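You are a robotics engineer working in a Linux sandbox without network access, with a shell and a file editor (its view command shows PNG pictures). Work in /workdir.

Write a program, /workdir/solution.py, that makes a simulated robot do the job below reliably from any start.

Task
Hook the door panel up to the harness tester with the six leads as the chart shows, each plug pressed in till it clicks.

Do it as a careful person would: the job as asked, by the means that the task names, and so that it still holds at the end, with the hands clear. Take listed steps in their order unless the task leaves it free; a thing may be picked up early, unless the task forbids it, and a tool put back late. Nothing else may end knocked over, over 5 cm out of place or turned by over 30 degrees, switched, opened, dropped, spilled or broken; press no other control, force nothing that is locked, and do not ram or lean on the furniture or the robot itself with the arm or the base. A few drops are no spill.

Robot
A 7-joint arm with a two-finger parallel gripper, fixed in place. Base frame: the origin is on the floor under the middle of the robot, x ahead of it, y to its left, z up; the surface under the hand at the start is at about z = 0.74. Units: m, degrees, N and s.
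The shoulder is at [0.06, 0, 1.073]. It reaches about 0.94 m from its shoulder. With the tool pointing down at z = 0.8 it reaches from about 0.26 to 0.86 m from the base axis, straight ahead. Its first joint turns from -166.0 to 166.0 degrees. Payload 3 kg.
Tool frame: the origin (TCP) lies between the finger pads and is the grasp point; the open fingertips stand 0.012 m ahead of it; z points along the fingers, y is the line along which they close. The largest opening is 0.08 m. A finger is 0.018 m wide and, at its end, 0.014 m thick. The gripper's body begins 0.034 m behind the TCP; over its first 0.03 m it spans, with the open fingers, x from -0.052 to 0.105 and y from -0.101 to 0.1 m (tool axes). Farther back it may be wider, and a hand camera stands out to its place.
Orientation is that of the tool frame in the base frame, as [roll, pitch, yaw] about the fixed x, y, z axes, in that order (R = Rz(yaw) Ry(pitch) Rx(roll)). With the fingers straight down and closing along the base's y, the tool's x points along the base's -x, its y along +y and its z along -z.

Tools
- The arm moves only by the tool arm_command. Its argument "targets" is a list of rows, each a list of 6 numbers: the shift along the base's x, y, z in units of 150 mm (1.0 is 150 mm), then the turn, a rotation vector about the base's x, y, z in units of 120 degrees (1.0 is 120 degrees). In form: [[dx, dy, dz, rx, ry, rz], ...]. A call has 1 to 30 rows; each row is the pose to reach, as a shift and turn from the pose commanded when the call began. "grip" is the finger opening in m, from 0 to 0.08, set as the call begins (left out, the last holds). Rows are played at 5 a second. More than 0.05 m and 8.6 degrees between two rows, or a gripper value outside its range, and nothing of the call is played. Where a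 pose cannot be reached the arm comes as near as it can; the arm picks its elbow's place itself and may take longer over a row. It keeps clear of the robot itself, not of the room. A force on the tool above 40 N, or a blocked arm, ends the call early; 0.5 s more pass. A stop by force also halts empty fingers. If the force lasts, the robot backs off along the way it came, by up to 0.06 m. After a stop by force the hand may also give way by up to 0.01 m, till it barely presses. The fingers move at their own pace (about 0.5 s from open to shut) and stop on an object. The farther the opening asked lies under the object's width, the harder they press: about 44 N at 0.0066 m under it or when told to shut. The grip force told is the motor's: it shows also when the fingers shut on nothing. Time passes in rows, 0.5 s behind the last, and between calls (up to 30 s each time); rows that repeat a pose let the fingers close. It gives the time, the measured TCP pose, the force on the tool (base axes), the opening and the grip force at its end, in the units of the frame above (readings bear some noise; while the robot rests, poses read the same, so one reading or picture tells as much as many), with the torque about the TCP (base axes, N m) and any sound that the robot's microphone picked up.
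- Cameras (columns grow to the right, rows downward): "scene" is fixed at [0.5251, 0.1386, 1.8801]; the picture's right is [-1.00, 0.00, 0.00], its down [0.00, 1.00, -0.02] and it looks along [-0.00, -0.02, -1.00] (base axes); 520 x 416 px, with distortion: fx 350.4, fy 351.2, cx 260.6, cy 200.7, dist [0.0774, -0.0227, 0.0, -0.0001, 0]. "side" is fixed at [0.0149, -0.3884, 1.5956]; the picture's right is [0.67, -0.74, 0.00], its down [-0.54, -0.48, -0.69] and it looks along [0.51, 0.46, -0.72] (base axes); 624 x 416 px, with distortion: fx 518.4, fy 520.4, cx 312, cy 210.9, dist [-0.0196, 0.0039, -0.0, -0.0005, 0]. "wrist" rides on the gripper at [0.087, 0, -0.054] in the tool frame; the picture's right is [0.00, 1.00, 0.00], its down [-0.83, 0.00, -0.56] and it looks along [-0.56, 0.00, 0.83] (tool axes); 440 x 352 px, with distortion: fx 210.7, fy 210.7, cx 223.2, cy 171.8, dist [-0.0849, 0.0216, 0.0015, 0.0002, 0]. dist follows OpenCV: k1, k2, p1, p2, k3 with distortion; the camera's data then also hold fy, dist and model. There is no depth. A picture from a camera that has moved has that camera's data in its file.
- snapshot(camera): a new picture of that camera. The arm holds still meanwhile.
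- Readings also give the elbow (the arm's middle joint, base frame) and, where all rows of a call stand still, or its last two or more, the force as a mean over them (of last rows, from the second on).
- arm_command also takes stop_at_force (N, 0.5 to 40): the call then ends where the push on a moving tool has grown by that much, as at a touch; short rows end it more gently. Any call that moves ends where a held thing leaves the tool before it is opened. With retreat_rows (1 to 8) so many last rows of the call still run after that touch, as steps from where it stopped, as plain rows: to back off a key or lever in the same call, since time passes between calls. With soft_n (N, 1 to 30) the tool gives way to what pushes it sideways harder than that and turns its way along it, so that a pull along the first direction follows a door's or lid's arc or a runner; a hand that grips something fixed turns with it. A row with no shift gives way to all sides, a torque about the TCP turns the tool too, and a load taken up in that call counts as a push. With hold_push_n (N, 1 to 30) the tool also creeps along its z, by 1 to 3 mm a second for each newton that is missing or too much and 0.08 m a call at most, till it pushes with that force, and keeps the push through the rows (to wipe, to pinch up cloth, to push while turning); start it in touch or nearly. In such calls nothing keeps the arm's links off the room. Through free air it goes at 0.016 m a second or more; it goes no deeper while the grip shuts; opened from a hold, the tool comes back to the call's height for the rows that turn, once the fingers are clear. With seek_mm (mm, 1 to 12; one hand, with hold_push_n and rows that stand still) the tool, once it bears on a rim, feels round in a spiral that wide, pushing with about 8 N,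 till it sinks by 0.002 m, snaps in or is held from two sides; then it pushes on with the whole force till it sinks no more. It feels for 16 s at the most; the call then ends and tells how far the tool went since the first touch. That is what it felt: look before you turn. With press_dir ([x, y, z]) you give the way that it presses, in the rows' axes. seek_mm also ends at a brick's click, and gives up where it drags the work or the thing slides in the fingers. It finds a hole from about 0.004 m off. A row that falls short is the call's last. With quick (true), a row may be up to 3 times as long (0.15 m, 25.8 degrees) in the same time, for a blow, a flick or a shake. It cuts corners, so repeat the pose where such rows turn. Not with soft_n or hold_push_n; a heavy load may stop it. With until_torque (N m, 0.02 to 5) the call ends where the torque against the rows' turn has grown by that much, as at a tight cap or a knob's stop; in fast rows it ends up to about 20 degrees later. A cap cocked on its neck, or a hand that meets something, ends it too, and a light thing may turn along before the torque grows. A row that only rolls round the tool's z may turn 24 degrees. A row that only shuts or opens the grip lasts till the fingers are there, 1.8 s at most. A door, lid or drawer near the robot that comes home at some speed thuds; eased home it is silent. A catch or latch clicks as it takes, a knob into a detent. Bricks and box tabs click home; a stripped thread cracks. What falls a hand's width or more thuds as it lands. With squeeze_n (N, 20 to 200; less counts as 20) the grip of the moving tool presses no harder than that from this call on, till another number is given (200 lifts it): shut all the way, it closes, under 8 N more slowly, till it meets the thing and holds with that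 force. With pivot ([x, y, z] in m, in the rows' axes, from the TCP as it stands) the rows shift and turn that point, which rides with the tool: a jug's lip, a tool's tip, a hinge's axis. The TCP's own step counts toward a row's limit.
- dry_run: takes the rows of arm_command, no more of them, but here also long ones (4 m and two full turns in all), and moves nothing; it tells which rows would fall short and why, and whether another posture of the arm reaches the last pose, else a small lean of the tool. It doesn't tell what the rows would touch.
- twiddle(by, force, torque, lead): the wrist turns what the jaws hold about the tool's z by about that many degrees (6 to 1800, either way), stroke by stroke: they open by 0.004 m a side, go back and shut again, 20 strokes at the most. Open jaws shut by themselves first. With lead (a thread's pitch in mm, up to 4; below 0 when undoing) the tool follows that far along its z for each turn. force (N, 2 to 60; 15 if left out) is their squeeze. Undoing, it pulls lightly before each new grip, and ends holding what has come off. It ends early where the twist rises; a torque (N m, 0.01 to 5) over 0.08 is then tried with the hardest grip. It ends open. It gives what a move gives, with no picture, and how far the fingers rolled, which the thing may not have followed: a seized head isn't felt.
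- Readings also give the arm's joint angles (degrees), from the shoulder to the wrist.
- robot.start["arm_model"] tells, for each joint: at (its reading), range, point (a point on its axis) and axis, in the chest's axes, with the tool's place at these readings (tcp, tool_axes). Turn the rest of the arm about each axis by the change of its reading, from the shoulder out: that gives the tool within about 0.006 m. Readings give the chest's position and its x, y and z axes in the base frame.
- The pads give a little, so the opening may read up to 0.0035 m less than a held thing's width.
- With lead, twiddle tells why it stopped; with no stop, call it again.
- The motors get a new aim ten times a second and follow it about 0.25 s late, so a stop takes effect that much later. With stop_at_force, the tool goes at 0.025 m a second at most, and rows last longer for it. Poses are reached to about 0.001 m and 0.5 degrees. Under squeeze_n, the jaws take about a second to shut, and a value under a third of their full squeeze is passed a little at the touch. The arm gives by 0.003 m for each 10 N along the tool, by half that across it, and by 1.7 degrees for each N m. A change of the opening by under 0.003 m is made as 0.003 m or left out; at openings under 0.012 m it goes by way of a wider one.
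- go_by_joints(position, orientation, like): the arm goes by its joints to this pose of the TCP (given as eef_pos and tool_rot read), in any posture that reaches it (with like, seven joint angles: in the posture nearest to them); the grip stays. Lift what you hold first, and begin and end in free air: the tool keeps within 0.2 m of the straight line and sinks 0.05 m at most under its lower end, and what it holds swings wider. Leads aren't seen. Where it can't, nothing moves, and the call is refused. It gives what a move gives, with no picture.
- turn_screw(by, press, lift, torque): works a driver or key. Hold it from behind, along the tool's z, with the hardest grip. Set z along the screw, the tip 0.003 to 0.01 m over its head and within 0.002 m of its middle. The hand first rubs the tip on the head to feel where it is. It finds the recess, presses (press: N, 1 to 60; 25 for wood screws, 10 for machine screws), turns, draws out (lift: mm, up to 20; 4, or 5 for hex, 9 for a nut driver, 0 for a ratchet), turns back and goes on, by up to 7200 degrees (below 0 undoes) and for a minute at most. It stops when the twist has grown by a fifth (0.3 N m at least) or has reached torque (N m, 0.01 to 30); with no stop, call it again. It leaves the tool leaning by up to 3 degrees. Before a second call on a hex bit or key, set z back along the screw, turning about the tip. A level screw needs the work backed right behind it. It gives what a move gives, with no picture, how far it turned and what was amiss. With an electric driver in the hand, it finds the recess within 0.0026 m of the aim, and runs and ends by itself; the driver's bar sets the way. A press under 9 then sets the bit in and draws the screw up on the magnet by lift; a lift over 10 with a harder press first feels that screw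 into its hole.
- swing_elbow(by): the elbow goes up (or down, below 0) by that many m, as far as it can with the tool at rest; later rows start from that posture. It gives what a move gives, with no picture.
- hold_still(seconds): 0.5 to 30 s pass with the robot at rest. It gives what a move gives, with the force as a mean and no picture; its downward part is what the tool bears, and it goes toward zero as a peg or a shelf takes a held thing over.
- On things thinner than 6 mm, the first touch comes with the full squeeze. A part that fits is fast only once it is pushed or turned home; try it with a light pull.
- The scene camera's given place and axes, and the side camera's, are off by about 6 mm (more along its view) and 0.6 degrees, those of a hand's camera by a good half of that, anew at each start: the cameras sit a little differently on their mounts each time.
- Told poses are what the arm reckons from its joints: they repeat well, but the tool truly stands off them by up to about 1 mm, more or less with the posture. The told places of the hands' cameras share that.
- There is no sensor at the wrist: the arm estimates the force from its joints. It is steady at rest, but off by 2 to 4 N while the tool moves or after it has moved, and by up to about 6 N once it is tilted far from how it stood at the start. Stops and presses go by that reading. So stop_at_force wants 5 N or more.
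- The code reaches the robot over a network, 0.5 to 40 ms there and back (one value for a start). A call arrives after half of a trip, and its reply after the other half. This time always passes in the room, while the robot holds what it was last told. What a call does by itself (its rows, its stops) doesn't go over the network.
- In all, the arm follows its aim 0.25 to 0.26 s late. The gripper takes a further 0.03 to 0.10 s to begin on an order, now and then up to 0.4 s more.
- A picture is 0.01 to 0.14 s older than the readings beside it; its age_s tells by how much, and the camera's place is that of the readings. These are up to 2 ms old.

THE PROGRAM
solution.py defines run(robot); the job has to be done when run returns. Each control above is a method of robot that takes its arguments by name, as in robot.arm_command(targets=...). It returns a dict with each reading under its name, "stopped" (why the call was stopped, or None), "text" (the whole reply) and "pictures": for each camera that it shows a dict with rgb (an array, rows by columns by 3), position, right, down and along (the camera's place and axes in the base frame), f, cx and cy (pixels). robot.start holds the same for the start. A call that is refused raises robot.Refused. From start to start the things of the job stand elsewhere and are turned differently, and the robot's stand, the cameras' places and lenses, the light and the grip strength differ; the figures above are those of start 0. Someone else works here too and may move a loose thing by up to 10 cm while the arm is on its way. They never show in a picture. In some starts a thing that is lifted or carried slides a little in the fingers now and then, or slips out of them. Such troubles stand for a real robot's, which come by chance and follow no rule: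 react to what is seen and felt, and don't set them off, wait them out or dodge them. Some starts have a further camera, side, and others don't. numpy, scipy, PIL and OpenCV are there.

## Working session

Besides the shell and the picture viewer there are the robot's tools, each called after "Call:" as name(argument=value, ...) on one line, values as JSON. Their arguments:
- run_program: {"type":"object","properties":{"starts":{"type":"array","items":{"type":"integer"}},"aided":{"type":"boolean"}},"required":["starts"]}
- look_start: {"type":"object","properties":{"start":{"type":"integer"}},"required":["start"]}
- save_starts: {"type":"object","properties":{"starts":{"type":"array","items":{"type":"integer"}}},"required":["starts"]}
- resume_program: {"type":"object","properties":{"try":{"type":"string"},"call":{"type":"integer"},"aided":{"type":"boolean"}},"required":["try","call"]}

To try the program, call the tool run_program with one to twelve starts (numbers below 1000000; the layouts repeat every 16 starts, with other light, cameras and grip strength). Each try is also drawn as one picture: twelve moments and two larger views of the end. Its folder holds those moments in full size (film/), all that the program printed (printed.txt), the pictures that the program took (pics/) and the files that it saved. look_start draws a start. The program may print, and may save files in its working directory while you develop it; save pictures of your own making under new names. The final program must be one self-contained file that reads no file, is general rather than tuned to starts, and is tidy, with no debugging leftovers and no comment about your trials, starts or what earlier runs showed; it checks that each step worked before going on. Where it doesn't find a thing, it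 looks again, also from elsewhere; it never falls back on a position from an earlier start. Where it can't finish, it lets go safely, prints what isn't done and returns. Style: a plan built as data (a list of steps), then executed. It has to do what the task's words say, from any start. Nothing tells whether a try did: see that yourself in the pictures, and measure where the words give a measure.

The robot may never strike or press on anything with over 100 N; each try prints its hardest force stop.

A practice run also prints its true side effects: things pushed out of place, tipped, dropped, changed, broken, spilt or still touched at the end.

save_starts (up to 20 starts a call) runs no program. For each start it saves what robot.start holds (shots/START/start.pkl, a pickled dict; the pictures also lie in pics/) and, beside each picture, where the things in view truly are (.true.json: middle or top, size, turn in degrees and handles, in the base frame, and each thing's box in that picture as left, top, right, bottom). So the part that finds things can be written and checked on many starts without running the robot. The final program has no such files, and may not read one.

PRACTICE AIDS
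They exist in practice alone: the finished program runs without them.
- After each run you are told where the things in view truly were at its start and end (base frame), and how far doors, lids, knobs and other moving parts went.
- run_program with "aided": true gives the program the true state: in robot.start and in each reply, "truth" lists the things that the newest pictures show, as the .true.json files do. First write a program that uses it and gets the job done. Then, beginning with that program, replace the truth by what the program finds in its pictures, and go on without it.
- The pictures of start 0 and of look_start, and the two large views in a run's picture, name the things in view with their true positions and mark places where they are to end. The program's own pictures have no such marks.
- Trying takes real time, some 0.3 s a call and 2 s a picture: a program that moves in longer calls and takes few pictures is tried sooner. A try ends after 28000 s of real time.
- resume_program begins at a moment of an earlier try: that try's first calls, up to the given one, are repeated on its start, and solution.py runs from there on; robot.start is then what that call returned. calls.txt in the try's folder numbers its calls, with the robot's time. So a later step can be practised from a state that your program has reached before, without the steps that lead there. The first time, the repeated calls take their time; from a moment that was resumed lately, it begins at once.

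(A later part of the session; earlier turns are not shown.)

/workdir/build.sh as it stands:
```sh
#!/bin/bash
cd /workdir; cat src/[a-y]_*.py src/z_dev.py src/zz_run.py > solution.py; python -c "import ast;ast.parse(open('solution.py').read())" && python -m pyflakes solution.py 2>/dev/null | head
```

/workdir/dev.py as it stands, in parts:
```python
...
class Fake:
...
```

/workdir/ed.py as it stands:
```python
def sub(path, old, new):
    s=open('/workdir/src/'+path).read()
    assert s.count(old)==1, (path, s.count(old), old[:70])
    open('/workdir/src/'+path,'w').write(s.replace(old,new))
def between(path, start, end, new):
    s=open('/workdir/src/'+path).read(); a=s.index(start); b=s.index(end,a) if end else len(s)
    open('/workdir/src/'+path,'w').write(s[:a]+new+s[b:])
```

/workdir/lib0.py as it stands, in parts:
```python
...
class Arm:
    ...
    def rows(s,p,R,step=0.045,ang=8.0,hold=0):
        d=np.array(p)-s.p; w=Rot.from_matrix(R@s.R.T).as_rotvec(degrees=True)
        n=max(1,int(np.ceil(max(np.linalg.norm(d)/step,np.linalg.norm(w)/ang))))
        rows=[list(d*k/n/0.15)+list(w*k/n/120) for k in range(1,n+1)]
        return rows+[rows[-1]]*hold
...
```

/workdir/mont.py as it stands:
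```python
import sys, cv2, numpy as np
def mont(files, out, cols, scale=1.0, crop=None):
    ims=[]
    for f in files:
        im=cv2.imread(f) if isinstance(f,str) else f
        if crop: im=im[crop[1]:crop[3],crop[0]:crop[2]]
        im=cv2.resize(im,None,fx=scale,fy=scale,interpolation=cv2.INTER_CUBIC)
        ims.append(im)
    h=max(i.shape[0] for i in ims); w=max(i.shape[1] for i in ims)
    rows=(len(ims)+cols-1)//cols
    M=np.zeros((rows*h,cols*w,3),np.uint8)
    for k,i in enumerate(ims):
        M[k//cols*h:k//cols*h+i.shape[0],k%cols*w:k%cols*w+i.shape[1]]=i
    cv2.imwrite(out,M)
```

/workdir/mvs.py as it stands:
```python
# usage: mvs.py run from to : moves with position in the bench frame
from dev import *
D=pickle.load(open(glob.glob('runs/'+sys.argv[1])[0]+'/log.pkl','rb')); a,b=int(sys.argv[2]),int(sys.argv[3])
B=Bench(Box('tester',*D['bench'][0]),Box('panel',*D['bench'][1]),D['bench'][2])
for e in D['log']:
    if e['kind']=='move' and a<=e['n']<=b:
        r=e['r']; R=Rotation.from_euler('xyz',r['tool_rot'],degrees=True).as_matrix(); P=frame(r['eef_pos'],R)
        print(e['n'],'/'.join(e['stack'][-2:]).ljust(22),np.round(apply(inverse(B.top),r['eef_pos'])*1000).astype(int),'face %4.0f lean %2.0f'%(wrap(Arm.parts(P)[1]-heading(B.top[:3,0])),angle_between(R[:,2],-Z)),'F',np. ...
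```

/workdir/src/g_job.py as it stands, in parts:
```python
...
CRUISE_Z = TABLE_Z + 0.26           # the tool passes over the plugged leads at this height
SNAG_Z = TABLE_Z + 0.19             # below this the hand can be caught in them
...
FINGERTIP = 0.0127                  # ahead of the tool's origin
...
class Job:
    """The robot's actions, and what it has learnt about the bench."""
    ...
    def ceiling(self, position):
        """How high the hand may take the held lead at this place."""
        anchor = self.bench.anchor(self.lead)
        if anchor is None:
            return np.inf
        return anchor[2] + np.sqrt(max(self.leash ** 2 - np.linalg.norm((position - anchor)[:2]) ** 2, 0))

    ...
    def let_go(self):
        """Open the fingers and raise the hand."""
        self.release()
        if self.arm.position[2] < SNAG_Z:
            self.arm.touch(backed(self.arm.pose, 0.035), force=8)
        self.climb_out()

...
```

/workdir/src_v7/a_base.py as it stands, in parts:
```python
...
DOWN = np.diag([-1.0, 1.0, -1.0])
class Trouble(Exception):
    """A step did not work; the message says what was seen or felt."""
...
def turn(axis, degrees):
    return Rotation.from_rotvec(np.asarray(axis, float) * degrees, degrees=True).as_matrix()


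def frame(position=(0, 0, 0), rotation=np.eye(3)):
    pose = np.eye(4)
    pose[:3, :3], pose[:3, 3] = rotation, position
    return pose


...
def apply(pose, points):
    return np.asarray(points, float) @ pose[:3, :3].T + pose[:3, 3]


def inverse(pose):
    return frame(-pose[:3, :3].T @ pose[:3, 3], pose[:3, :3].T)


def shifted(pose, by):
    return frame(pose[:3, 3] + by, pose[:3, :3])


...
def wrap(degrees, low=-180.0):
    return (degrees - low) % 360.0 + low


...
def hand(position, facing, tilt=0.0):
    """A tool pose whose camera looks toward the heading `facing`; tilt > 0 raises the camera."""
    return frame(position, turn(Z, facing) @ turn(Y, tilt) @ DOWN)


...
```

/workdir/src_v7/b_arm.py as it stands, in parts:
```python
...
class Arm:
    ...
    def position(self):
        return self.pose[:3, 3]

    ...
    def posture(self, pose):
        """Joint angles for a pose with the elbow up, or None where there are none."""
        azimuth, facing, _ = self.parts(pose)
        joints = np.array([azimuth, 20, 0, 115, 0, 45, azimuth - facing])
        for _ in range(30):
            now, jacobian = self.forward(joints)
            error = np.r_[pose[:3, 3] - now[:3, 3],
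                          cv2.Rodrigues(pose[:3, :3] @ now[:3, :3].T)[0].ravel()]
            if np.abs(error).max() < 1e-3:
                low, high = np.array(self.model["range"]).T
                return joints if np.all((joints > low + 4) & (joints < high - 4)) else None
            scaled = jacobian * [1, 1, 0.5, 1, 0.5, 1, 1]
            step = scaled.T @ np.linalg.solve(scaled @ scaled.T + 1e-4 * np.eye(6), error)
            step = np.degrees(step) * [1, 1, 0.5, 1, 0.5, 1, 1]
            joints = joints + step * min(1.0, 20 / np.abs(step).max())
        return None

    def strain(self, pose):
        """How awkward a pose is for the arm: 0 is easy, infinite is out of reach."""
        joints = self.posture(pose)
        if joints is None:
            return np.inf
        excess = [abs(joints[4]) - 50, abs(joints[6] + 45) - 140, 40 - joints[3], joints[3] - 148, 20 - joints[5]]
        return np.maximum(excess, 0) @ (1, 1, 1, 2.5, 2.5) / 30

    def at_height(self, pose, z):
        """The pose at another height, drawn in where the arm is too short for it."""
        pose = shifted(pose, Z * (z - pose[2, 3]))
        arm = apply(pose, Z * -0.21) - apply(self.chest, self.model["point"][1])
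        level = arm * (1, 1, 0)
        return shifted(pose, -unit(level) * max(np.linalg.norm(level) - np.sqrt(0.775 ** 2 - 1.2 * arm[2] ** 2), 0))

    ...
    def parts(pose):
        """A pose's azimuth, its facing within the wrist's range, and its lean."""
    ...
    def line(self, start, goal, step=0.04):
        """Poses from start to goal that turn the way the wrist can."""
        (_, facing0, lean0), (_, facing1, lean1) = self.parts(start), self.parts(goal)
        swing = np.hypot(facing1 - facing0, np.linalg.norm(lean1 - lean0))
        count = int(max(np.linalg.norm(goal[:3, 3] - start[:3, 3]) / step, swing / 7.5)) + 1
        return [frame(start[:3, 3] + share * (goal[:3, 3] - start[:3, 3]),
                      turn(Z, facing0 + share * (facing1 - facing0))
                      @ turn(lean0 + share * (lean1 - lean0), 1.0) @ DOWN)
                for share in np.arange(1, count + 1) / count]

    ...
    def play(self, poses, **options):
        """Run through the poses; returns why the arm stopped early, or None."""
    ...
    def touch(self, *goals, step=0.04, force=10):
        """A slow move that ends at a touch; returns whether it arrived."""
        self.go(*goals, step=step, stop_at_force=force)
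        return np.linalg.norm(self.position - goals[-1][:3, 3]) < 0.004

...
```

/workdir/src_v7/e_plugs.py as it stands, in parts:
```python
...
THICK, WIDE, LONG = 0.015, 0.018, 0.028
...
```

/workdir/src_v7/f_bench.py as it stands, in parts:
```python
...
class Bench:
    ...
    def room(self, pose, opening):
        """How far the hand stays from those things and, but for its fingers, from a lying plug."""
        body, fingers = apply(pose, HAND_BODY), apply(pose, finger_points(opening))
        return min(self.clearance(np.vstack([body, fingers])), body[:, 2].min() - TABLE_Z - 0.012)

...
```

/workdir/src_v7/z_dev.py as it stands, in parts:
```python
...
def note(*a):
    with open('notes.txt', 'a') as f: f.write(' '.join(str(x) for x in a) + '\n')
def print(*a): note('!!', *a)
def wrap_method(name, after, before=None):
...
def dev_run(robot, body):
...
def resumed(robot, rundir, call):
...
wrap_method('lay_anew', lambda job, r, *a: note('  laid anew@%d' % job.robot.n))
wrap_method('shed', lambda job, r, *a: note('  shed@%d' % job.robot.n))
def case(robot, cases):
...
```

```bash
cd /workdir && sed -n 400,790p src/g_job.py
```

```text
    def ceiling(self, position):
        """How high the hand may take the held lead at this place."""
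        anchor = self.bench.anchor(self.lead)
        if anchor is None:
            return np.inf
        return anchor[2] + np.sqrt(max(self.leash ** 2 - np.linalg.norm((position - anchor)[:2]) ** 2, 0))

    def carry(self, goal, z, **options):
        """Take the held plug over to a goal at about this height, as far as its lead allows."""
        start = self.arm.pose
        for z in (max(z, goal[2, 3]), max(CRUISE_Z, goal[2, 3])):
            across = self.arm.across(start, goal, z, 0.025)
            if min(self.bench.room(pose, WIDE) for pose in across) > 0.01:
                break
        for pose in across:
            pose[2, 3] = min(z, max(self.ceiling(pose[:3, 3]), min(start[2, 3], goal[2, 3])))
        self.move(*across, goal, step=0.03, **options)

    def lay_tail(self, place, goal):
        """Lift a free lead clear, lay its hanging end at a place, and come down to the goal."""
        start = self.arm.pose
        over = frame(place + unit(goal[:3, 0] * (1, 1, 0)) * HANG_OFF * self.hold.side, goal[:3, :3])
        z = HANG_Z + 0.17 * (np.linalg.norm((start - over)[:2, 3]) > 0.25)
        self.move(self.arm.at_height(start, HANG_Z), *self.arm.across(start, over, z, 0.027), step=0.03)
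        way = goal[:3, 3] - over[:3, 3]
        level = unit(way * (1, 1, 0))
        arc = [shifted(over, radius * (level * np.cos(a) + Z * np.sin(a)))
               for a, radius in zip(np.linspace(np.pi / 2, np.arctan2(way[2], way @ level), 12),
                                    np.linspace(CABLE - 0.06, np.linalg.norm(way), 12))]
        self.move(*(self.arm.at_height(pose, pose[2, 3]) for pose in arc), goal, step=0.025)

    def put_down(self):
        """Lay the held plug on a clear part of the table, away from where it lay."""
        sockets = self.bench.sockets_of(self.lead)
        shunned = np.r_[(self.tried[-1] if self.tried else self.arm.pose)[:2, 3], TABLE_Z]
        if sockets:
            anchor, place = self.bench.anchor(self.lead), self.bench.tail_place(*sockets[0], [self.lead], shunned)[1]
            nose = heading(place - anchor)
        else:
            place = self.bench.lead_place(self.arm.position, [self.lead], shunned)[1]
            nose = heading(-self.bench.outward(place))
        topple, options = not self.hold.wide and abs(self.hold.angle) < SLANT, []
        for swing, lean in itertools.product(range(-135, 181, 45), (30, 15, 0)):
            tilt = np.clip(90 - abs(self.hold.angle), 0, lean) * self.hold.side
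            facing, cost = nose + swing + 180 * (self.hold.side > 0), abs(swing) / 90 - abs(tilt) / 60
            if topple:
                facing, tilt, cost = nose + swing, -self.hold.angle, abs(abs(swing) - 90) / 30
            pose = hand(place + Z * (0.05 + 0.011 * topple), facing, tilt) @ frame(-self.hold.middle)
            taut = max(np.linalg.norm((pose[:3, 3] - anchor)[:2]) - self.leash, 0) if sockets else 0
            options.append((cost + 100 * taut, pose))
        goal = cheapest(options, lambda pose: self.awkwardness(shifted(pose, Z * -0.035), 0.03))
        if goal is None:
            goal = hand(place + Z * 0.06, heading(place))
        if sockets:
            self.carry(goal, CRUISE_Z, stop_at_force=10)
        else:
            self.lay_tail(place + self.bench.outward(place) * 0.14, goal)
        self.last_seen[self.lead], self.tried = place, []
        self.arm.touch(shifted(goal, Z * -0.035))
        if topple:
            self.release()
            way = self.arm.pose[:3, 1] * -np.sign(self.arm.pose[:3, 1] @ turn(Z, nose)[:, 0])
            self.arm.touch(shifted(self.arm.pose, way * 0.025))

    def release(self):
        """Open the fingers a little."""
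        if self.arm.opening < WIDE + 0.003 or self.hold:
            self.arm.play([self.arm.pose], grip=max(self.arm.opening, THICK) + 0.012)
        self.hold = None

    def shed(self, facing):
        """Give a loop that has caught the camera some slack, and turn the hand about the camera to this facing."""
        camera = self.arm.told_mount[:3, 3]
        x, y, _ = apply(inverse(self.bench.top) @ self.arm.pose, camera)
        inward = np.array((np.clip(x, -0.08, 0.08) - x, 0.05 - y, 0))
        place = apply(self.bench.top, (x, y, 0.185) + inward * 0.05 / max(np.linalg.norm(inward), 0.05))
        azimuth, now, _ = self.arm.parts(self.arm.pose)
        poses = (hand(place, step) @ frame(-camera)
                 for step in np.linspace(now, np.clip(facing, azimuth - 120, azimuth + 210), 20))
        self.arm.touch(self.arm.pose, *itertools.takewhile(lambda pose: self.bench.room(pose, WIDE) > 0, poses))

    def climb_out(self):
        """Raise the hand upright out of the plugged leads, shedding any loop that it catches."""
        def is_out(force):
            z = min(SNAG_Z, self.ceiling(self.arm.position)) if self.hold else CRUISE_Z
            if self.arm.position[2] < z - 0.01:
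                upright = hand(self.arm.position, self.arm.parts(self.arm.pose)[1])
                self.arm.touch(self.arm.at_height(upright, z), force=force)
            return self.arm.position[2] > z - 0.01

        facing = self.arm.parts(self.arm.pose)[1]
        for swing in (100, -100, 170, -170):
            if is_out(8) or not self.bench:
                return
            self.shed(facing + swing)
        if not is_out(8 if self.hold else 25):
            raise Trouble("the hand is caught in the leads")

    def let_go(self):
        """Open the fingers and raise the hand."""
        self.release()
        if self.arm.position[2] < SNAG_Z:
            self.arm.touch(backed(self.arm.pose, 0.035), force=8)
        self.climb_out()

    def recover(self):
        """Get the hand empty and clear after a step that failed, and see whether the boxes have stayed put."""
        if self.arm.slipped:
            self.arm.play([self.arm.pose] * 5)
        self.arm.ease()
        if self.hold and self.arm.opening > 0.0008:
            try:
                self.climb_out()
                self.put_down()
            except Trouble as trouble:
                print(f"while putting the lead down: {trouble}")
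        if self.hold and self.tried:
            self.last_seen[self.lead], self.tried = np.r_[self.arm.position[:2], TABLE_Z], []
        self.let_go()
        if self.arm.twisted:
            self.park()
        if self.bench:
            self.look_at(self.bench.middle, 0.3)

    # ------------------------------------------------------------ plugging in

    def insertion(self, hold, box, index, toward):
        """The tool pose with the plug's tip at the socket's mouth, or None where there is no room."""
        options, near = [], np.linalg.norm(self.arm.position - box.sockets[index]) < 0.11
        for facing in box.away + np.array((0, 180) if hold.wide else (90, -90)):
            pose = hand(box.sockets[index], facing, -hold.angle) @ frame(-hold.tip)
            if abs(hold.angle) < SLANT and self.bench.room(shifted(pose, -Z * 0.005), hold.width + 0.002) > 0:
                tail = turn(Z, facing)[:, 0] * hold.side
                swing = abs(self.arm.parts(pose)[1] - self.arm.parts(self.arm.pose)[1])
                options.append((swing / (30 if near else 250) - 0.3 * tail @ unit(toward - pose[:3, 3]), pose))
        return cheapest(options, self.entanglement)

    def entanglement(self, pose):
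        """The cost of a pose at a socket: the arm's strain, and more if the camera is among plugged leads."""
        camera = (pose @ self.arm.told_mount)[:3, 3]
        among = any(np.linalg.norm((box.sockets[index] - camera)[:2]) < 0.06 for box, index in self.bench.seated)
        return self.arm.strain(pose) + 1.0 * among

    def fetch(self, box, index):
        """Take a loose plug of the lead and stand it up for this socket."""
        plugs = self.locate()
        grasp = None if self.tried and self.attempt % 3 == 2 else self.best_grasp(plugs, box, index)
        if grasp is None:
            self.pinch(plugs[0])
            raise Trouble("the plug has to be laid elsewhere first")
        self.pick(grasp, plugs)
        for enough in (SLANT - 10, SLANT - 3, SLANT - 3):
            if abs(self.hold.angle) > enough:
                self.stand_up()

    def bring(self, box, index):
        """Bring the held plug over the socket; where the lead's other end is loose, it is laid aside on the way."""
        toward = self.slack_side(box, index)
        pose = self.insertion(self.hold, box, index, toward)
        if pose is None or self.hold.overlap < 5:
            raise Trouble("held like this, the plug cannot go into its socket")
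        if self.bench.sockets_of(self.lead):
            self.carry(shifted(pose, Z * 0.045), CRUISE_Z - 0.02)
        else:
            self.last_seen[self.lead] = toward
            self.lay_tail(toward + unit(toward - box.sockets[index]) * (0.02, 0.02, 0), shifted(pose, Z * 0.045))

    def slack_side(self, box, index):
        """Where the lead runs to from this socket: its plugged end, or a resting place for its loose one."""
        anchor = self.bench.anchor(self.lead)
        return self.bench.tail_place(box, index, [self.lead])[1] if anchor is None else anchor

    def aim(self, box, index):
        """From above the socket: the tool pose at its mouth, and the side on which a cable lies across it, if any."""
        for _ in range(3):
            picture = self.measure()
            pose = self.insertion(self.hold, box, index, self.slack_side(box, index))
            if pose is None:
                raise Trouble("the plug has turned in the fingers")
            if np.linalg.norm((pose - self.arm.pose)[:2, 3]) < 0.015:
                offset = socket_offset(picture, box, index)
                return shifted(pose, offset), cable_side(picture, box.sockets[index] + offset)
            self.carry(shifted(pose, Z * 0.045), self.arm.position[2] + 0.04)
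        raise Trouble("the socket or the plug does not stay put")

    def sweep(self, box, pose, cable, swept):
        """Draw the held plug's nose across the socket at this pose, another way than before: over the edge
        that faces the other box, so that a cable drops off it, or else well back. Returns the way taken."""
        edge, options = min(DEPTH[box.name], key=abs), []
        for over, angle in itertools.product((True, False), (0, 35, -35)):
            way = turn(Z, angle + 180 * (over != (edge > 0))) @ box.pose[:3, 1]
            reach = (abs(edge) + 0.006) / np.cos(np.radians(angle))
            stops = [(-0.02, SKIM), (reach, SKIM)] + over * [(reach, -0.008), (reach + 0.011, -0.012)]
            cost = 1.5 * sum(max(way @ other, 0) for other in swept) - 0.5 * way @ cable - over
            options.append((cost, (way, [shifted(pose, way * along + Z * up) for along, up in stops])))

        def extra(option):
            poses = option[1]
            poses = self.arm.line(poses[0], poses[1], 0.015) + poses
            return 0 if all(self.bench.room(pose, self.hold.width) > 0.002 for pose in poses) else np.inf

        best = cheapest(options, extra)
        if best is None:
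            return cable
        way, poses = best
        self.move(shifted(poses[0], Z * 0.034), shifted(poses[0], Z * 0.019), step=0.015)
        self.arm.touch(*poses)
        self.arm.touch(shifted(self.arm.pose, Z * (pose[2, 3] + 0.03 - self.arm.position[2])))
        self.move(shifted(pose, Z * 0.045), shifted(pose, Z * 0.045), step=0.02)
        return way

    def clear(self, box, index):
        """From above the socket: sweep off any cable that is seen across it; returns as `aim` does."""
        (pose, cable), swept = self.aim(box, index), []
        while cable is not None and len(swept) < 3:
            swept.append(self.sweep(box, pose, cable, swept))
            pose, cable = self.aim(box, index)
        return pose, cable

    def enter(self, box, index):
        """From above the socket: feel for the hole and press the plug in, gently if it is held by its edge.
        Where a cable may be in the way, the plug comes in from the side, from another one each time."""
        firm, earlier = self.hold.overlap > 35, self.entries[box, index]
        self.arm.play([self.arm.pose] * 2, grip=0.0, squeeze_n=FIRM_GRIP if firm else LIGHT_GRIP)
        self.entries[box, index] += 1
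        for tries in range(earlier, earlier + 3):
            pose, cable = self.clear(box, index)
            if tries:
                cable = turn(Z, 110 * (tries - 1)) @ (box.pose[:3, 1] if cable is None else -cable)
            start = shifted(pose, Z * SKIM - (0 if cable is None else cable * 0.016))
            self.move(shifted(start, Z * 0.034), shifted(start, Z * 0.019), step=0.015)
            self.unsure.add((box, index))
            self.arm.clicked = False
            self.arm.touch(start)
            if cable is not None:
                self.arm.touch(shifted(pose, Z * SKIM))
            self.arm.press(FIRM_PUSH if firm else LIGHT_PUSH, seek_mm=4)
            tip = apply(self.arm.pose, self.hold.tip) - box.sockets[index]
            if self.arm.clicked or -0.016 < tip[2] < -0.0035 and np.linalg.norm(tip[:2]) < 0.0035:
                return
            self.arm.ease()
            self.arm.go(shifted(self.arm.pose, Z * 0.015), step=0.01)
            self.move(shifted(pose, Z * 0.045), step=0.015)
        raise Trouble("the plug did not go into its socket")

    def over(self, box, index, height):
        """The upright tool pose nearest the present one that is square to a socket, its fingertips this high."""
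        facing = box.away + 90 * np.round((self.arm.parts(self.arm.pose)[1] - box.away) / 90)
        return hand(box.sockets[index] + Z * (height + FINGERTIP), facing)

    def see_rise(self, box, index):
        """How high the plug between the open fingers is seen to stand on its socket, or None if it does not show."""
        picture, seat = self.snap(), self.over(box, index, LONG / 2 - FINGERTIP)
        wide = abs(seat[:3, 1] @ box.pose[:3, 0]) > 0.7
        match, rise = fit_rise(picture, shifted(seat, socket_offset(picture, box, index)), self.lead, self.balance, wide)
        return rise if match > 0.17 else None

    def feel_rise(self, box, index):
        """Come down lightly on the shoulders of a plug in this socket; how high it stands, or None for no plug."""
        for _ in range(3):
            if self.arm.touch(self.over(box, index, LONG - 0.008), step=0.001, force=5):
                return None
            if not self.arm.slipped:
                break
        return self.arm.position[2] - self.over(box, index, LONG)[2, 3]

    def thumb(self, box, index):
        """Press ever harder on the shoulders of a plug that stands in this socket, until it has clicked.
        Returns how high it stands then, or None for no plug."""
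        self.move(self.over(box, index, LONG + 0.013), step=0.01)
        self.arm.play([self.arm.pose] * 2, grip=0.0095)
        rise = self.feel_rise(box, index)
        for further in (0, 0.003, 0.004, 0.005):
            if rise is None or self.arm.clicked and rise < LATCHED or further and rise < PROUD:
                break
            self.arm.press(FIRM_PUSH, rows=8)
            if further and not self.arm.clicked:
                self.arm.go(*[shifted(self.arm.pose, Z * -further)] * 4, step=0.001)
            self.arm.ease()
            self.arm.go(shifted(self.arm.pose, Z * 0.004))
            rise = self.feel_rise(box, index)
        self.arm.go(shifted(self.arm.pose, Z * 0.004))
        self.release()
        return rise

    def seat(self, box, index):
        """From above the socket: get the held plug in and let go of it; returns as `thumb` does."""
        self.enter(box, index)
        self.release()
        rise = self.see_rise(box, index) if self.arm.clicked else None
        return self.thumb(box, index) if rise is None or rise > FLUSH else rise

    def revisit(self, box, index):
        """Come over a socket with an empty hand and press on the plug there; returns as `thumb` does."""
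        self.look_at(box.sockets[index], 0.3)
        pose = cheapest([(0, hand(box.sockets[index] + Z * 0.06, box.away + turned)) for turned in (0, 180)],
                        self.entanglement)
        if pose is None:
            raise Trouble("the socket is out of reach")
        self.travel(pose, grip=0.03)
        return self.thumb(box, index)

    def draw_out(self, box, index):
        """Take hold of the plug that stands in this socket and lift it out."""
        hold, pops = Hold((-0.002, 0, 0.009), UPRIGHT + 6, True), self.arm.pops
        pose = self.insertion(hold, box, index, self.slack_side(box, index))
        if pose is None or not self.arm.touch(shifted(pose, Z * 0.015), shifted(pose, Z * -0.007)):
            raise Trouble("something was in the way")
        self.arm.play([self.arm.pose], grip=0.0, squeeze_n=FIRM_GRIP)
        self.hold = hold
        self.bench.seated.pop((box, index), None)
        self.move(shifted(pose, Z * 0.01), shifted(pose, Z * 0.045), step=0.005)
        self.arm.pops = pops

    def is_home(self, box, index, rise):
        """Whether a plug that stands this high is in. The oftener it has been put in, the less flush it need be."""
        entries = self.entries[box, index]
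        if entries >= ENTRIES and self.arm.clicked:
            return rise < LATCHED
        return rise < (FLUSH if entries < 2 else PROUD)

    def settle(self, box, index, rise):
        """Put a plug that stands this high in again until it is right home, and take the hand away."""
        for _ in range(ENTRIES - 1):
            if rise is not None and not self.is_home(box, index, rise):
                self.draw_out(box, index)
                rise = self.seat(box, index)
        if rise is None or not self.is_home(box, index, rise):
            raise Trouble("the plug has not gone home")
        self.bench.seated[box, index] = self.lead
        self.bench.litter.pop(self.lead, None)
        self.let_go()

    def lay_anew(self, box, index):
        """Lift the lead by its plug in this socket, so as to lay its loose end in the open, and plug it in again."""
        self.arm.clicked, self.tried = True, []
        if self.revisit(box, index) is None:
            self.note_loose(box, index)
            raise Trouble("the lead is no longer plugged in")
        self.draw_out(box, index)
        low = self.arm.pose
        if self.arm.touch(self.arm.at_height(low, HANG_Z), force=8):
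            self.bring(box, index)
        else:
            self.move(low)
        self.settle(box, index, self.seat(box, index))

    def plug_in(self, colour, box, index):
        """Get a plug of this lead into the socket, pressed right home with nothing caught under it."""
        self.lead, rise = colour, None
        self.arm.clicked &= self.attempt > 0
        if self.arm.twisted:
            self.park()
        if (box, index) in self.unsure:
            rise = self.revisit(box, index)
        if rise is None:
            self.unsure.discard((box, index))
            self.let_go()
            if self.bench.sockets_of(colour) and (colour not in self.last_seen or self.attempt == 5):
                self.lay_anew(*self.bench.sockets_of(colour)[0])
            self.fetch(box, index)
            self.bring(box, index)
            rise = self.seat(box, index)
        self.settle(box, index, rise)

    def inspect(self):
        """Look over the sockets, and feel them if more plugs were heard to come out than are seen missing."""
        for side in (-1, 1):
            self.look_at(self.bench.middle + self.bench.top[:3, 0] * 0.08 * side, 0.27)
            for box, index in list(self.bench.seated):
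                if SOCKET_X[index] * side > 0 and is_empty(self.views, self.bench.seated[box, index], box.sockets[index]):
                    self.note_loose(box, index)
        if self.arm.pops > 0:
            for box, index in list(self.bench.seated):
                self.arm.clicked = False
                rise = self.revisit(box, index)
                self.let_go()
                if rise is None or rise > PROUD and not self.arm.clicked and self.entries[box, index] < ENTRIES:
                    self.note_loose(box, index)
        self.arm.pops = 0

    def note_loose(self, box, index):
        colour = self.bench.seated.pop((box, index))
        print(f"the {colour} plug has come out of {box.name} socket {index + 1}")
        self.last_seen[colour] = box.sockets[index]
        self.arm.pops -= 1
```

```bash
cd /workdir && cat ed.py && cat dev.py | head -60 && sed -n 1,110p src/a_base.py
```

```text
def sub(path, old, new):
    s=open('/workdir/src/'+path).read()
    assert s.count(old)==1, (path, s.count(old), old[:70])
    open('/workdir/src/'+path,'w').write(s.replace(old,new))
def between(path, start, end, new):
    s=open('/workdir/src/'+path).read(); a=s.index(start); b=s.index(end,a) if end else len(s)
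    open('/workdir/src/'+path,'w').write(s[:a]+new+s[b:])
import pickle,sys,time,glob,json
for f in sorted(glob.glob('/workdir/src/[a-y]_*.py')): exec(open(f).read(),globals())
from mont import mont
np.set_printoptions(precision=4,suppress=True,linewidth=160)
def load(d):
    D=pickle.load(open(d+'/log.pkl','rb')); P={e['tag']:Picture(e['pic']) for e in D['log']}
    boxes=find_boxes(P['over'])
    ring=[p for k,p in P.items() if k.startswith(('over','ring','labels'))]
    corr=adjust(ring,boxes)
    for p in P.values(): p.pose=p.told@corr
    return D,P,boxes,corr
def balance_of(p,panel):
    lab=p.sample(p.rgb,plane_points(panel.pose,np.arange(-0.16,0.16,0.001),np.arange(-0.04,-0.027,0.001))).reshape(-1,3)
    g=lab.sum(1); w=lab[g>np.percentile(g,70)].mean(0); return w.mean()/w
def draw(im,p,T,sc=1,col=(255,255,0),off=(0,0)):
    for part in PLUG_PARTS[:3]:
        uv=(p.project(apply(T,part))-off+0.5)*sc-0.5
        for a,b in EDGES: cv2.line(im,tuple(np.rint(uv[a]*16).astype(int)),tuple(np.rint(uv[b]*16).astype(int)),col,1,cv2.LINE_AA,4)
def crop(p,T,r=32,sc=4):
    u,v=np.rint(p.project(T[:3,3])).astype(int)
    big=cv2.copyMakeBorder(p.rgb[...,::-1].astype(np.uint8),400,400,400,400,0)
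    u=np.clip(u,-300,700);v=np.clip(v,-300,600)
    im=cv2.resize(big[v-r+400:v+r+400,u-r+400:u+r+400],None,fx=sc,fy=sc,interpolation=cv2.INTER_CUBIC); draw(im,p,T,sc,off=(u-r,v-r)); return im
class Fake:
    def __init__(s): s.start=pickle.load(open(sorted(glob.glob('/workdir/shots/*/start.pkl'))[0],'rb'))
def offline(rundir,call,start=None):
    """A Job as it stood at a logged call (views = the two newest look pictures)."""
    D=pickle.load(open('/workdir/runs/%s/log.pkl'%rundir,'rb')); f=Fake()
    k=int(rundir.split('start')[1])
    for cand in (k,k%16):
        if glob.glob('/workdir/shots/%d/start.pkl'%cand): f.start=pickle.load(open('/workdir/shots/%d/start.pkl'%cand,'rb')); break
    job=Job(f); job.arm.correction,job.balance,job.wiring=D['corr'],D['balance'],D['wiring']
    b=job.bench=Bench(Box('tester',*D['bench'][0]),Box('panel',*D['bench'][1]),D['bench'][2])
    e=[e for e in D['log'] if e['kind']=='state' and e['n']<=call][-1]
    for box,face,place in zip(b.boxes,D['faces'],e['places']): box.face,box.place=face,place
    b.seated={(getattr(b,k[0]),k[1]):v for k,v in e['seated'].items()}
    job.last_seen=dict(e['last_seen']); b.litter={k:np.float32(v) for k,v in e['litter'].items()}; job.lead=e['tag'][0]
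    job.views=[]
    for e in [e for e in D['log'] if e['kind']=='pic' and e['n']<=call and 'look_at' in e['stack']][-2:]:
        job.arm.state=dict([m for m in D['log'] if m['kind']=='move' and m['n']<e['n']][-1]['r'])
        job.snap=lambda: Picture(e['pic'],D['corr']); job.views.append(job.view())
    job.arm.state=dict([m for m in D['log'] if m['kind']=='move' and m['n']<=call][-1]['r'])
    return job,D
"""Hook the door panel up to the harness tester with six leads, as the chart shows."""
import collections
import itertools

import cv2
import numpy as np
from scipy.optimize import least_squares, linear_sum_assignment, minimize
from scipy.spatial.transform import Rotation

# Sizes of the parts, in m.
TABLE_Z = 0.74
PITCH = 0.056                       # from socket to socket
RING = 0.0145                       # radius of the dark ring round a socket
SOCKET_X = (np.arange(6) - 2.5) * PITCH
BOX_END = 0.178                     # half length of either box
HEIGHT = {"tester": 0.060, "panel": 0.034}
DEPTH = {"tester": (-0.028, 0.086), "panel": (-0.108, 0.026)}   # about the socket row

X, Y, Z = np.eye(3)
DOWN = np.diag([-1.0, 1.0, -1.0])


class Trouble(Exception):
    """A step did not work; the message says what was seen or felt."""


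# ---------------------------------------------------------------- geometry

def turn(axis, degrees):
    return Rotation.from_rotvec(np.asarray(axis, float) * degrees, degrees=True).as_matrix()


def frame(position=(0, 0, 0), rotation=np.eye(3)):
    pose = np.eye(4)
    pose[:3, :3], pose[:3, 3] = rotation, position
    return pose


def nudge(six):
    """The frame of a shift (m) and a rotation vector (rad)."""
    return frame(six[:3], cv2.Rodrigues(np.array(six[3:6], float))[0])


def apply(pose, points):
    return np.asarray(points, float) @ pose[:3, :3].T + pose[:3, 3]


def inverse(pose):
    return frame(-pose[:3, :3].T @ pose[:3, 3], pose[:3, :3].T)


def shifted(pose, by):
    return frame(pose[:3, 3] + by, pose[:3, :3])


def unit(vector):
    return vector / np.linalg.norm(vector)


def heading(vector):
    return np.degrees(np.arctan2(vector[1], vector[0]))


def wrap(degrees, low=-180.0):
    return (degrees - low) % 360.0 + low


def angle_between(a, b):
    return np.degrees(np.arccos(np.clip(unit(a) @ unit(b), -1, 1)))


def hand(position, facing, tilt=0.0):
    """A tool pose whose camera looks toward the heading `facing`; tilt > 0 raises the camera."""
    return frame(position, turn(Z, facing) @ turn(Y, tilt) @ DOWN)


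def plane_points(pose, xs, ys):
    """A grid of points in a frame's x-y plane, rows along ys."""
    x, y = np.meshgrid(xs, ys)
    return apply(pose, np.stack([x, y, np.zeros_like(x)], -1))


def climb(merit, start, spread, rounds, count, keep):
    """The values near start that have the most merit, by sampling ever closer round the best."""
    random = np.random.default_rng(0)
    mean, shape = np.array(start, float), np.diag(np.square(spread))
    best = mean
    for _ in range(rounds):
        values = random.multivariate_normal(mean, shape, count)
        values[:2] = mean, best
        elite = values[np.argsort(-merit(values))[:keep]]
        best, shape = elite[0], 0.3 * shape + 0.7 * (elite - mean).T @ (elite - mean) / keep
        mean = elite.mean(0)
    return best


# ---------------------------------------------------------------- pictures

class Picture:
    """A picture with its camera model; `mount` corrects the camera's told place."""

    def __init__(self, data, mount=np.eye(4)):
        self.rgb = np.asarray(data["rgb"], np.float32)
        self.grey = self.rgb.mean(2)
        axes = Rotation.from_matrix(np.array([data["right"], data["down"], data["along"]]).T)
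        self.told = frame(data["position"], axes.as_matrix())
        self.pose = self.told @ mount
        self.focal = np.array([data["f"], data.get("fy", data["f"])])
        self.centre = np.array([data["cx"], data["cy"]])
        self.dist = np.array(data.get("dist", np.zeros(5)), float)
```

```bash
cd /workdir && python mvs.py 055_start71 290 312; grep -c 'shed@' runs/05[345]_start*/notes.txt | grep -v ':0'
```

```text
290 feel_rise/touch        [ 90 101 102] face  177 lean  0 F [0 0 2] op 8.4 t 625 stopped in row 16: the force on the tool 
291 seat/thumb             [ 90 101 100] face  177 lean  0 F [-8 -7 28] op 9.2 t 627  snap
292 thumb/ease             [ 90 101 100] face  177 lean  0 F [-2 -1 11] op 8.8 t 628  
293 seat/thumb             [ 90 101 100] face  177 lean  0 F [ 0 -1  3] op 8.4 t 629  
294 feel_rise/touch        [ 90 100 100] face  177 lean  0 F [-1 -1  1] op 8.4 t 630 stopped in row 4: the force on the tool  
295 seat/thumb             [ 90 100 104] face  177 lean  0 F [ 0 -2  0] op 8.4 t 631  
296 thumb/release          [ 90 100 104] face  177 lean  0 F [ 0 -2  0] op 26.4 t 632  
297 let_go/touch           [ 89 100 138] face  177 lean  0 F [1 0 0] op 26.4 t 634  
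298 is_out/touch           [ 89 100 159] face  177 lean  0 F [ 0  0 -3] op 26.4 t 636 stopped in row 1: the force on the tool  
299 shed/touch             [ 53  41 134] face -155 lean  0 F [ 2  0 -1] op 26.4 t 641 stopped in row 10: the force on the tool 
300 is_out/touch           [ 53  41 145] face -155 lean  0 F [ 3  0 -3] op 26.4 t 642 stopped in row 1: the force on the tool  
301 shed/touch             [107 137 133] face   77 lean  0 F [ 0 -1 -2] op 26.4 t 653  
302 is_out/touch           [107 136 176] face   77 lean  0 F [-2 -2 -3] op 26.4 t 656 stopped in row 2: the force on the tool  
303 shed/touch             [ 22 109 131] face  137 lean  0 F [ 5 -3 -1] op 26.4 t 662 stopped in row 15: the force on the tool 
304 is_out/touch           [ 26 107 140] face  137 lean  0 F [ 5 -5 -3] op 26.4 t 664 stopped in row 1: the force on the tool  
305 shed/touch             [164  62 134] face    7 lean  0 F [0 4 0] op 26.8 t 673  
306 is_out/touch           [156  61 198] face    7 lean  1 F [ -1   5 -11] op 26.8 t 677 stopped in row 3: the force on the tool  
307 recover/ease           [157  61 196] face    7 lean  1 F [-2  3 -5] op 26.8 t 678  
308 is_out/touch           [155  61 197] face    7 lean  1 F [ 0  6 -7] op 26.8 t 679 stopped in row 1: the force on the tool  
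309 shed/touch             [ 46 133 135] face  107 lean  0 F [ 0 -3 -2] op 26.4 t 688  
310 is_out/touch           [ 50 130 157] face  107 lean  0 F [ 0 -5 -2] op 26.4 t 690 stopped in row 2: the force on the tool  
311 shed/touch             [161  54 134] face    1 lean  0 F [0 0 0] op 26.4 t 698  
312 shed/touch             [146   0 133] face  -36 lean  0 F [ 0  4 -2] op 26.4 t 701  
runs/054_start53/notes.txt:4
runs/054_start61/notes.txt:5
runs/055_start71/notes.txt:8
```

```bash
cd /workdir && cat > t_wrap.py <<'EOF'
from dev import *
job=Job(Fake()); arm=job.arm
rng=np.random.default_rng(0); rows=[]
low,high=np.array(arm.model['range']).T; print(low,high)
for i in range(3000):
    az=rng.uniform(-50,50); r=rng.uniform(0.33,0.8); p=turn(Z,az)@(r,0,rng.uniform(0.75,0.95))
    f=az+rng.uniform(-90,180); d=rng.uniform(0,360); l=rng.uniform(0,42)
    pose=frame(p,turn(turn(Z,d)[:,0],l)@turn(Z,f)@DOWN)
    q=arm.posture(pose)
    if q is None: continue
    a,fa,_=arm.parts(pose)
    s=np.degrees(np.arcsin(pose[:3,2]@turn(Z,a)[:,1])); t=np.degrees(np.arcsin(pose[:3,2]@turn(Z,a)[:,0]))
    rows.append((s,t,r,q[6]-(a-fa),arm.strain(pose)))
R=np.array(rows); print(len(R))
ok=R[R[:,4]<1.5]
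k=np.linalg.lstsq(ok[:,:1],ok[:,3],rcond=None)[0]; e=ok[:,3]-ok[:,0]*k[0]
print(k,np.percentile(abs(e),[50,90,99,100]),np.percentile(abs(ok[:,3]),[50,90,99,100]))
for lo,hi in((.33,.45),(.45,.6),(.6,.7),(.7,.8)):
    o=ok[(ok[:,2]>lo)&(ok[:,2]<hi)]; k=np.linalg.lstsq(o[:,:1],o[:,3],rcond=None)[0]; print(lo,k,np.percentile(abs(o[:,3]-o[:,0]*k[0]),[50,90,99,100]))
EOF
python t_wrap.py
```

```text
[-164.  -99. -164.    6. -164.  -33. -209.] [164.  99. 164. 174. 164. 179. 119.]
2646
[-1.2466] [ 4.5683 17.7089 36.471  60.5284] [12.63   42.5418 68.9995 95.2545]
0.33 [-1.502] [ 5.083  14.0693 27.5069 42.1834]
0.45 [-1.4703] [ 5.1149 19.7735 38.4172 54.2987]
0.6 [-1.1168] [ 4.1038 14.3833 33.2653 50.2388]
0.7 [-0.8477] [ 3.3354 13.1483 25.4391 43.3829]
```

```bash
cd /workdir && python - <<'EOF'
from ed import *
sub('b_arm.py','''        azimuth, facing, _ = self.parts(pose)
        joints = np.array([azimuth, 20, 0, 115, 0, 45, azimuth - facing])
''','''        azimuth, facing, _ = self.parts(pose)
        if abs(facing - azimuth - 45) > 170:
            return None
        joints = np.array([azimuth, 20, 0, 115, 0, 45, azimuth - facing])
''')
sub('b_arm.py','''        swing = np.hypot(facing1 - facing0,''','''        if abs(facing1 - facing0) > 345:
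            facing1 = wrap(facing1, facing0 - 180)
        swing = np.hypot(facing1 - facing0,''')
between('g_job.py','    def shed(self, facing):','    def let_go(self):','''    def wriggle(self, opening):
        """Dip the empty hand and move its fingers, so that a loop that hangs on one of them drops off."""
        spare = self.arm.position[2] - (self.bench.tester.place[2] + LONG + FINGERTIP + 0.01)
        if spare > 0:
            self.arm.touch(shifted(self.arm.pose, Z * -min(spare, 0.03)))
            self.arm.play([self.arm.pose] * 3, grip=opening)

    def shed(self, facing):
        """Give a loop that has caught the camera some slack, and turn the hand about the camera to this facing."""
        camera = self.arm.told_mount[:3, 3]
        x, y, _ = apply(inverse(self.bench.top) @ self.arm.pose, camera)
        inward = np.array((np.clip(x, -0.08, 0.08) - x, 0.05 - y, 0))
        place = apply(self.bench.top, (x, y, 0.185) + inward * 0.05 / max(np.linalg.norm(inward), 0.05))
        azimuth, now, _ = self.arm.parts(self.arm.pose)
        poses = (hand(place, step) @ frame(-camera)
                 for step in np.linspace(now, np.clip(facing, azimuth - 120, azimuth + 210), 20))
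        self.arm.touch(self.arm.pose, *itertools.takewhile(lambda pose: self.bench.room(pose, WIDE) > 0, poses))

    def rises(self, force):
        """Raise the hand upright, pulling no harder than this; returns whether it is above the plugged leads."""
        z = min(SNAG_Z, self.ceiling(self.arm.position)) if self.hold else CRUISE_Z
        for _ in range(2):
            if self.arm.position[2] < z - 0.01:
                upright = hand(self.arm.position, self.arm.parts(self.arm.pose)[1])
                self.arm.touch(self.arm.at_height(upright, z), force=force)
        return self.arm.position[2] > z - 0.01

    def climb_out(self):
        """Raise the hand out of the plugged leads; an empty one is freed of any loop that it catches."""
        facing, remedies = self.arm.parts(self.arm.pose)[1], []
        if self.bench and not self.hold:
            remedies = [(self.wriggle, 0.08), (self.wriggle, 0.03)]
            for swing in (100, -100, 170, -170):
                remedies += [(self.shed, facing + swing), (self.wriggle, 0.08 if swing > 0 else 0.03)]
        for remedy, argument in remedies:
            if self.rises(8):
                return
            remedy(argument)
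        if not self.rises(8 if self.hold else 25):
            raise Trouble("the hand is caught in the leads")

''')
sub('z_dev.py',"wrap_method('shed',","wrap_method('wriggle', lambda job, r, *a: note('  wriggle@%d' % job.robot.n))\nwrap_method('shed',")
EOF
grep -n "TABLE_Z\|place\[2\]" src/c_boxes.py | head; grep -n "^LONG\|LONG =" src/*.py
cat > src/zz_run.py <<'EOF'
def probe(robot):
    job = resumed(robot, '055_start71', 298); arm = job.arm
    job.lead = 'orange'
    job.climb_out()
    note('out', arm.position, arm.state['contact_force'])
def run(robot): dev_run(robot, probe)
EOF
./build.sh; ls runs | tail -5
```

```text
39:    offsets = picture.on_level(list(rings.values()), box.place[2]) - box.sockets[list(rings)]
62:    tops = np.array([TABLE_Z + HEIGHT[box.name] for box in boxes])
src/e_plugs.py:6:THICK, WIDE, LONG = 0.015, 0.018, 0.028
055_start74
055_start75
056_start71
057_start71
058_start71
```

Call:
resume_program(try="055_start71", call=298)

```text
start 71: the program ran to its end; ended at 641 s after 2 calls; force stops 0; side effects: none; picture: runs/059_start71/film.png
truly, at the start (base frame, m): red lead middle [0.064, 0.615, 0.743]; red plug middle [0.168, 0.572, 0.747], turned 132.0 degrees; red plug middle [0.176, 0.612, 0.747], turned -143.0 degrees; green lead middle [0.192, 0.619, 0.743]; green plug middle [0.196, 0.508, 0.747], turned 80.0 degrees; green plug middle [0.227, 0.534, 0.747], turned -162.0 degrees; white lead middle [0.212, 0.743, 0.743]; white plug middle [0.283, 0.656, 0.747], turned -114.0 degrees; white plug middle [0.309, 0.687, 0.747], turned 1.0 degrees; yellow lead middle [0.635, 0.056, 0.744]; yellow plug middle [0.567, 0.145, 0.747], turned 40.0 degrees; yellow plug middle [0.592, 0.158, 0.747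], turned -39.0 degrees; orange lead middle [0.615, 0.128, 0.743]; orange plug middle [0.543, 0.215, 0.747], turned 111.0 degrees; orange plug middle [0.578, 0.233, 0.747], turned 155.0 degrees; blue lead middle [0.818, 0.302, 0.743]
truly, at the end (base frame, m): red lead middle [0.329, 0.492, 0.877]; red plug middle [0.409, 0.527, 0.809], turned -137.0 degrees; red plug middle [0.286, 0.482, 0.783], turned 50.0 degrees; green lead middle [0.524, 0.349, 0.833]; green plug middle [0.526, 0.407, 0.809], turned -136.0 degrees; green plug middle [0.501, 0.305, 0.783], turned 52.0 degrees; white lead middle [0.423, 0.438, 0.812]; white plug middle [0.458, 0.34, 0.783], turned -127.0 degrees; white plug middle [0.449, 0.487, 0.809], turned -136.0 degrees; yellow lead middle [0.635, 0.056, 0.744]; yellow plug middle [0.567, 0.145, 0.747], turned 40.0 degrees; yellow plug middle [0.592, 0.158, 0.747], turned -39.0 degrees; orange lead middle [0.615, 0.128, 0.743]; orange plug middle [0.543, 0.215, 0.747], turned 111.0 degrees; orange plug middle [0.578, 0.233, 0.747], turned 155.0 degrees; blue lead middle [0.407, 0.409, 0.835]
```

```bash
cd /workdir && echo 'def run(robot): dev_run(robot, _run)' > src/zz_run.py && ./build.sh && rm -rf src_v8 && cp -r src src_v8
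```

```text
(no output)
```

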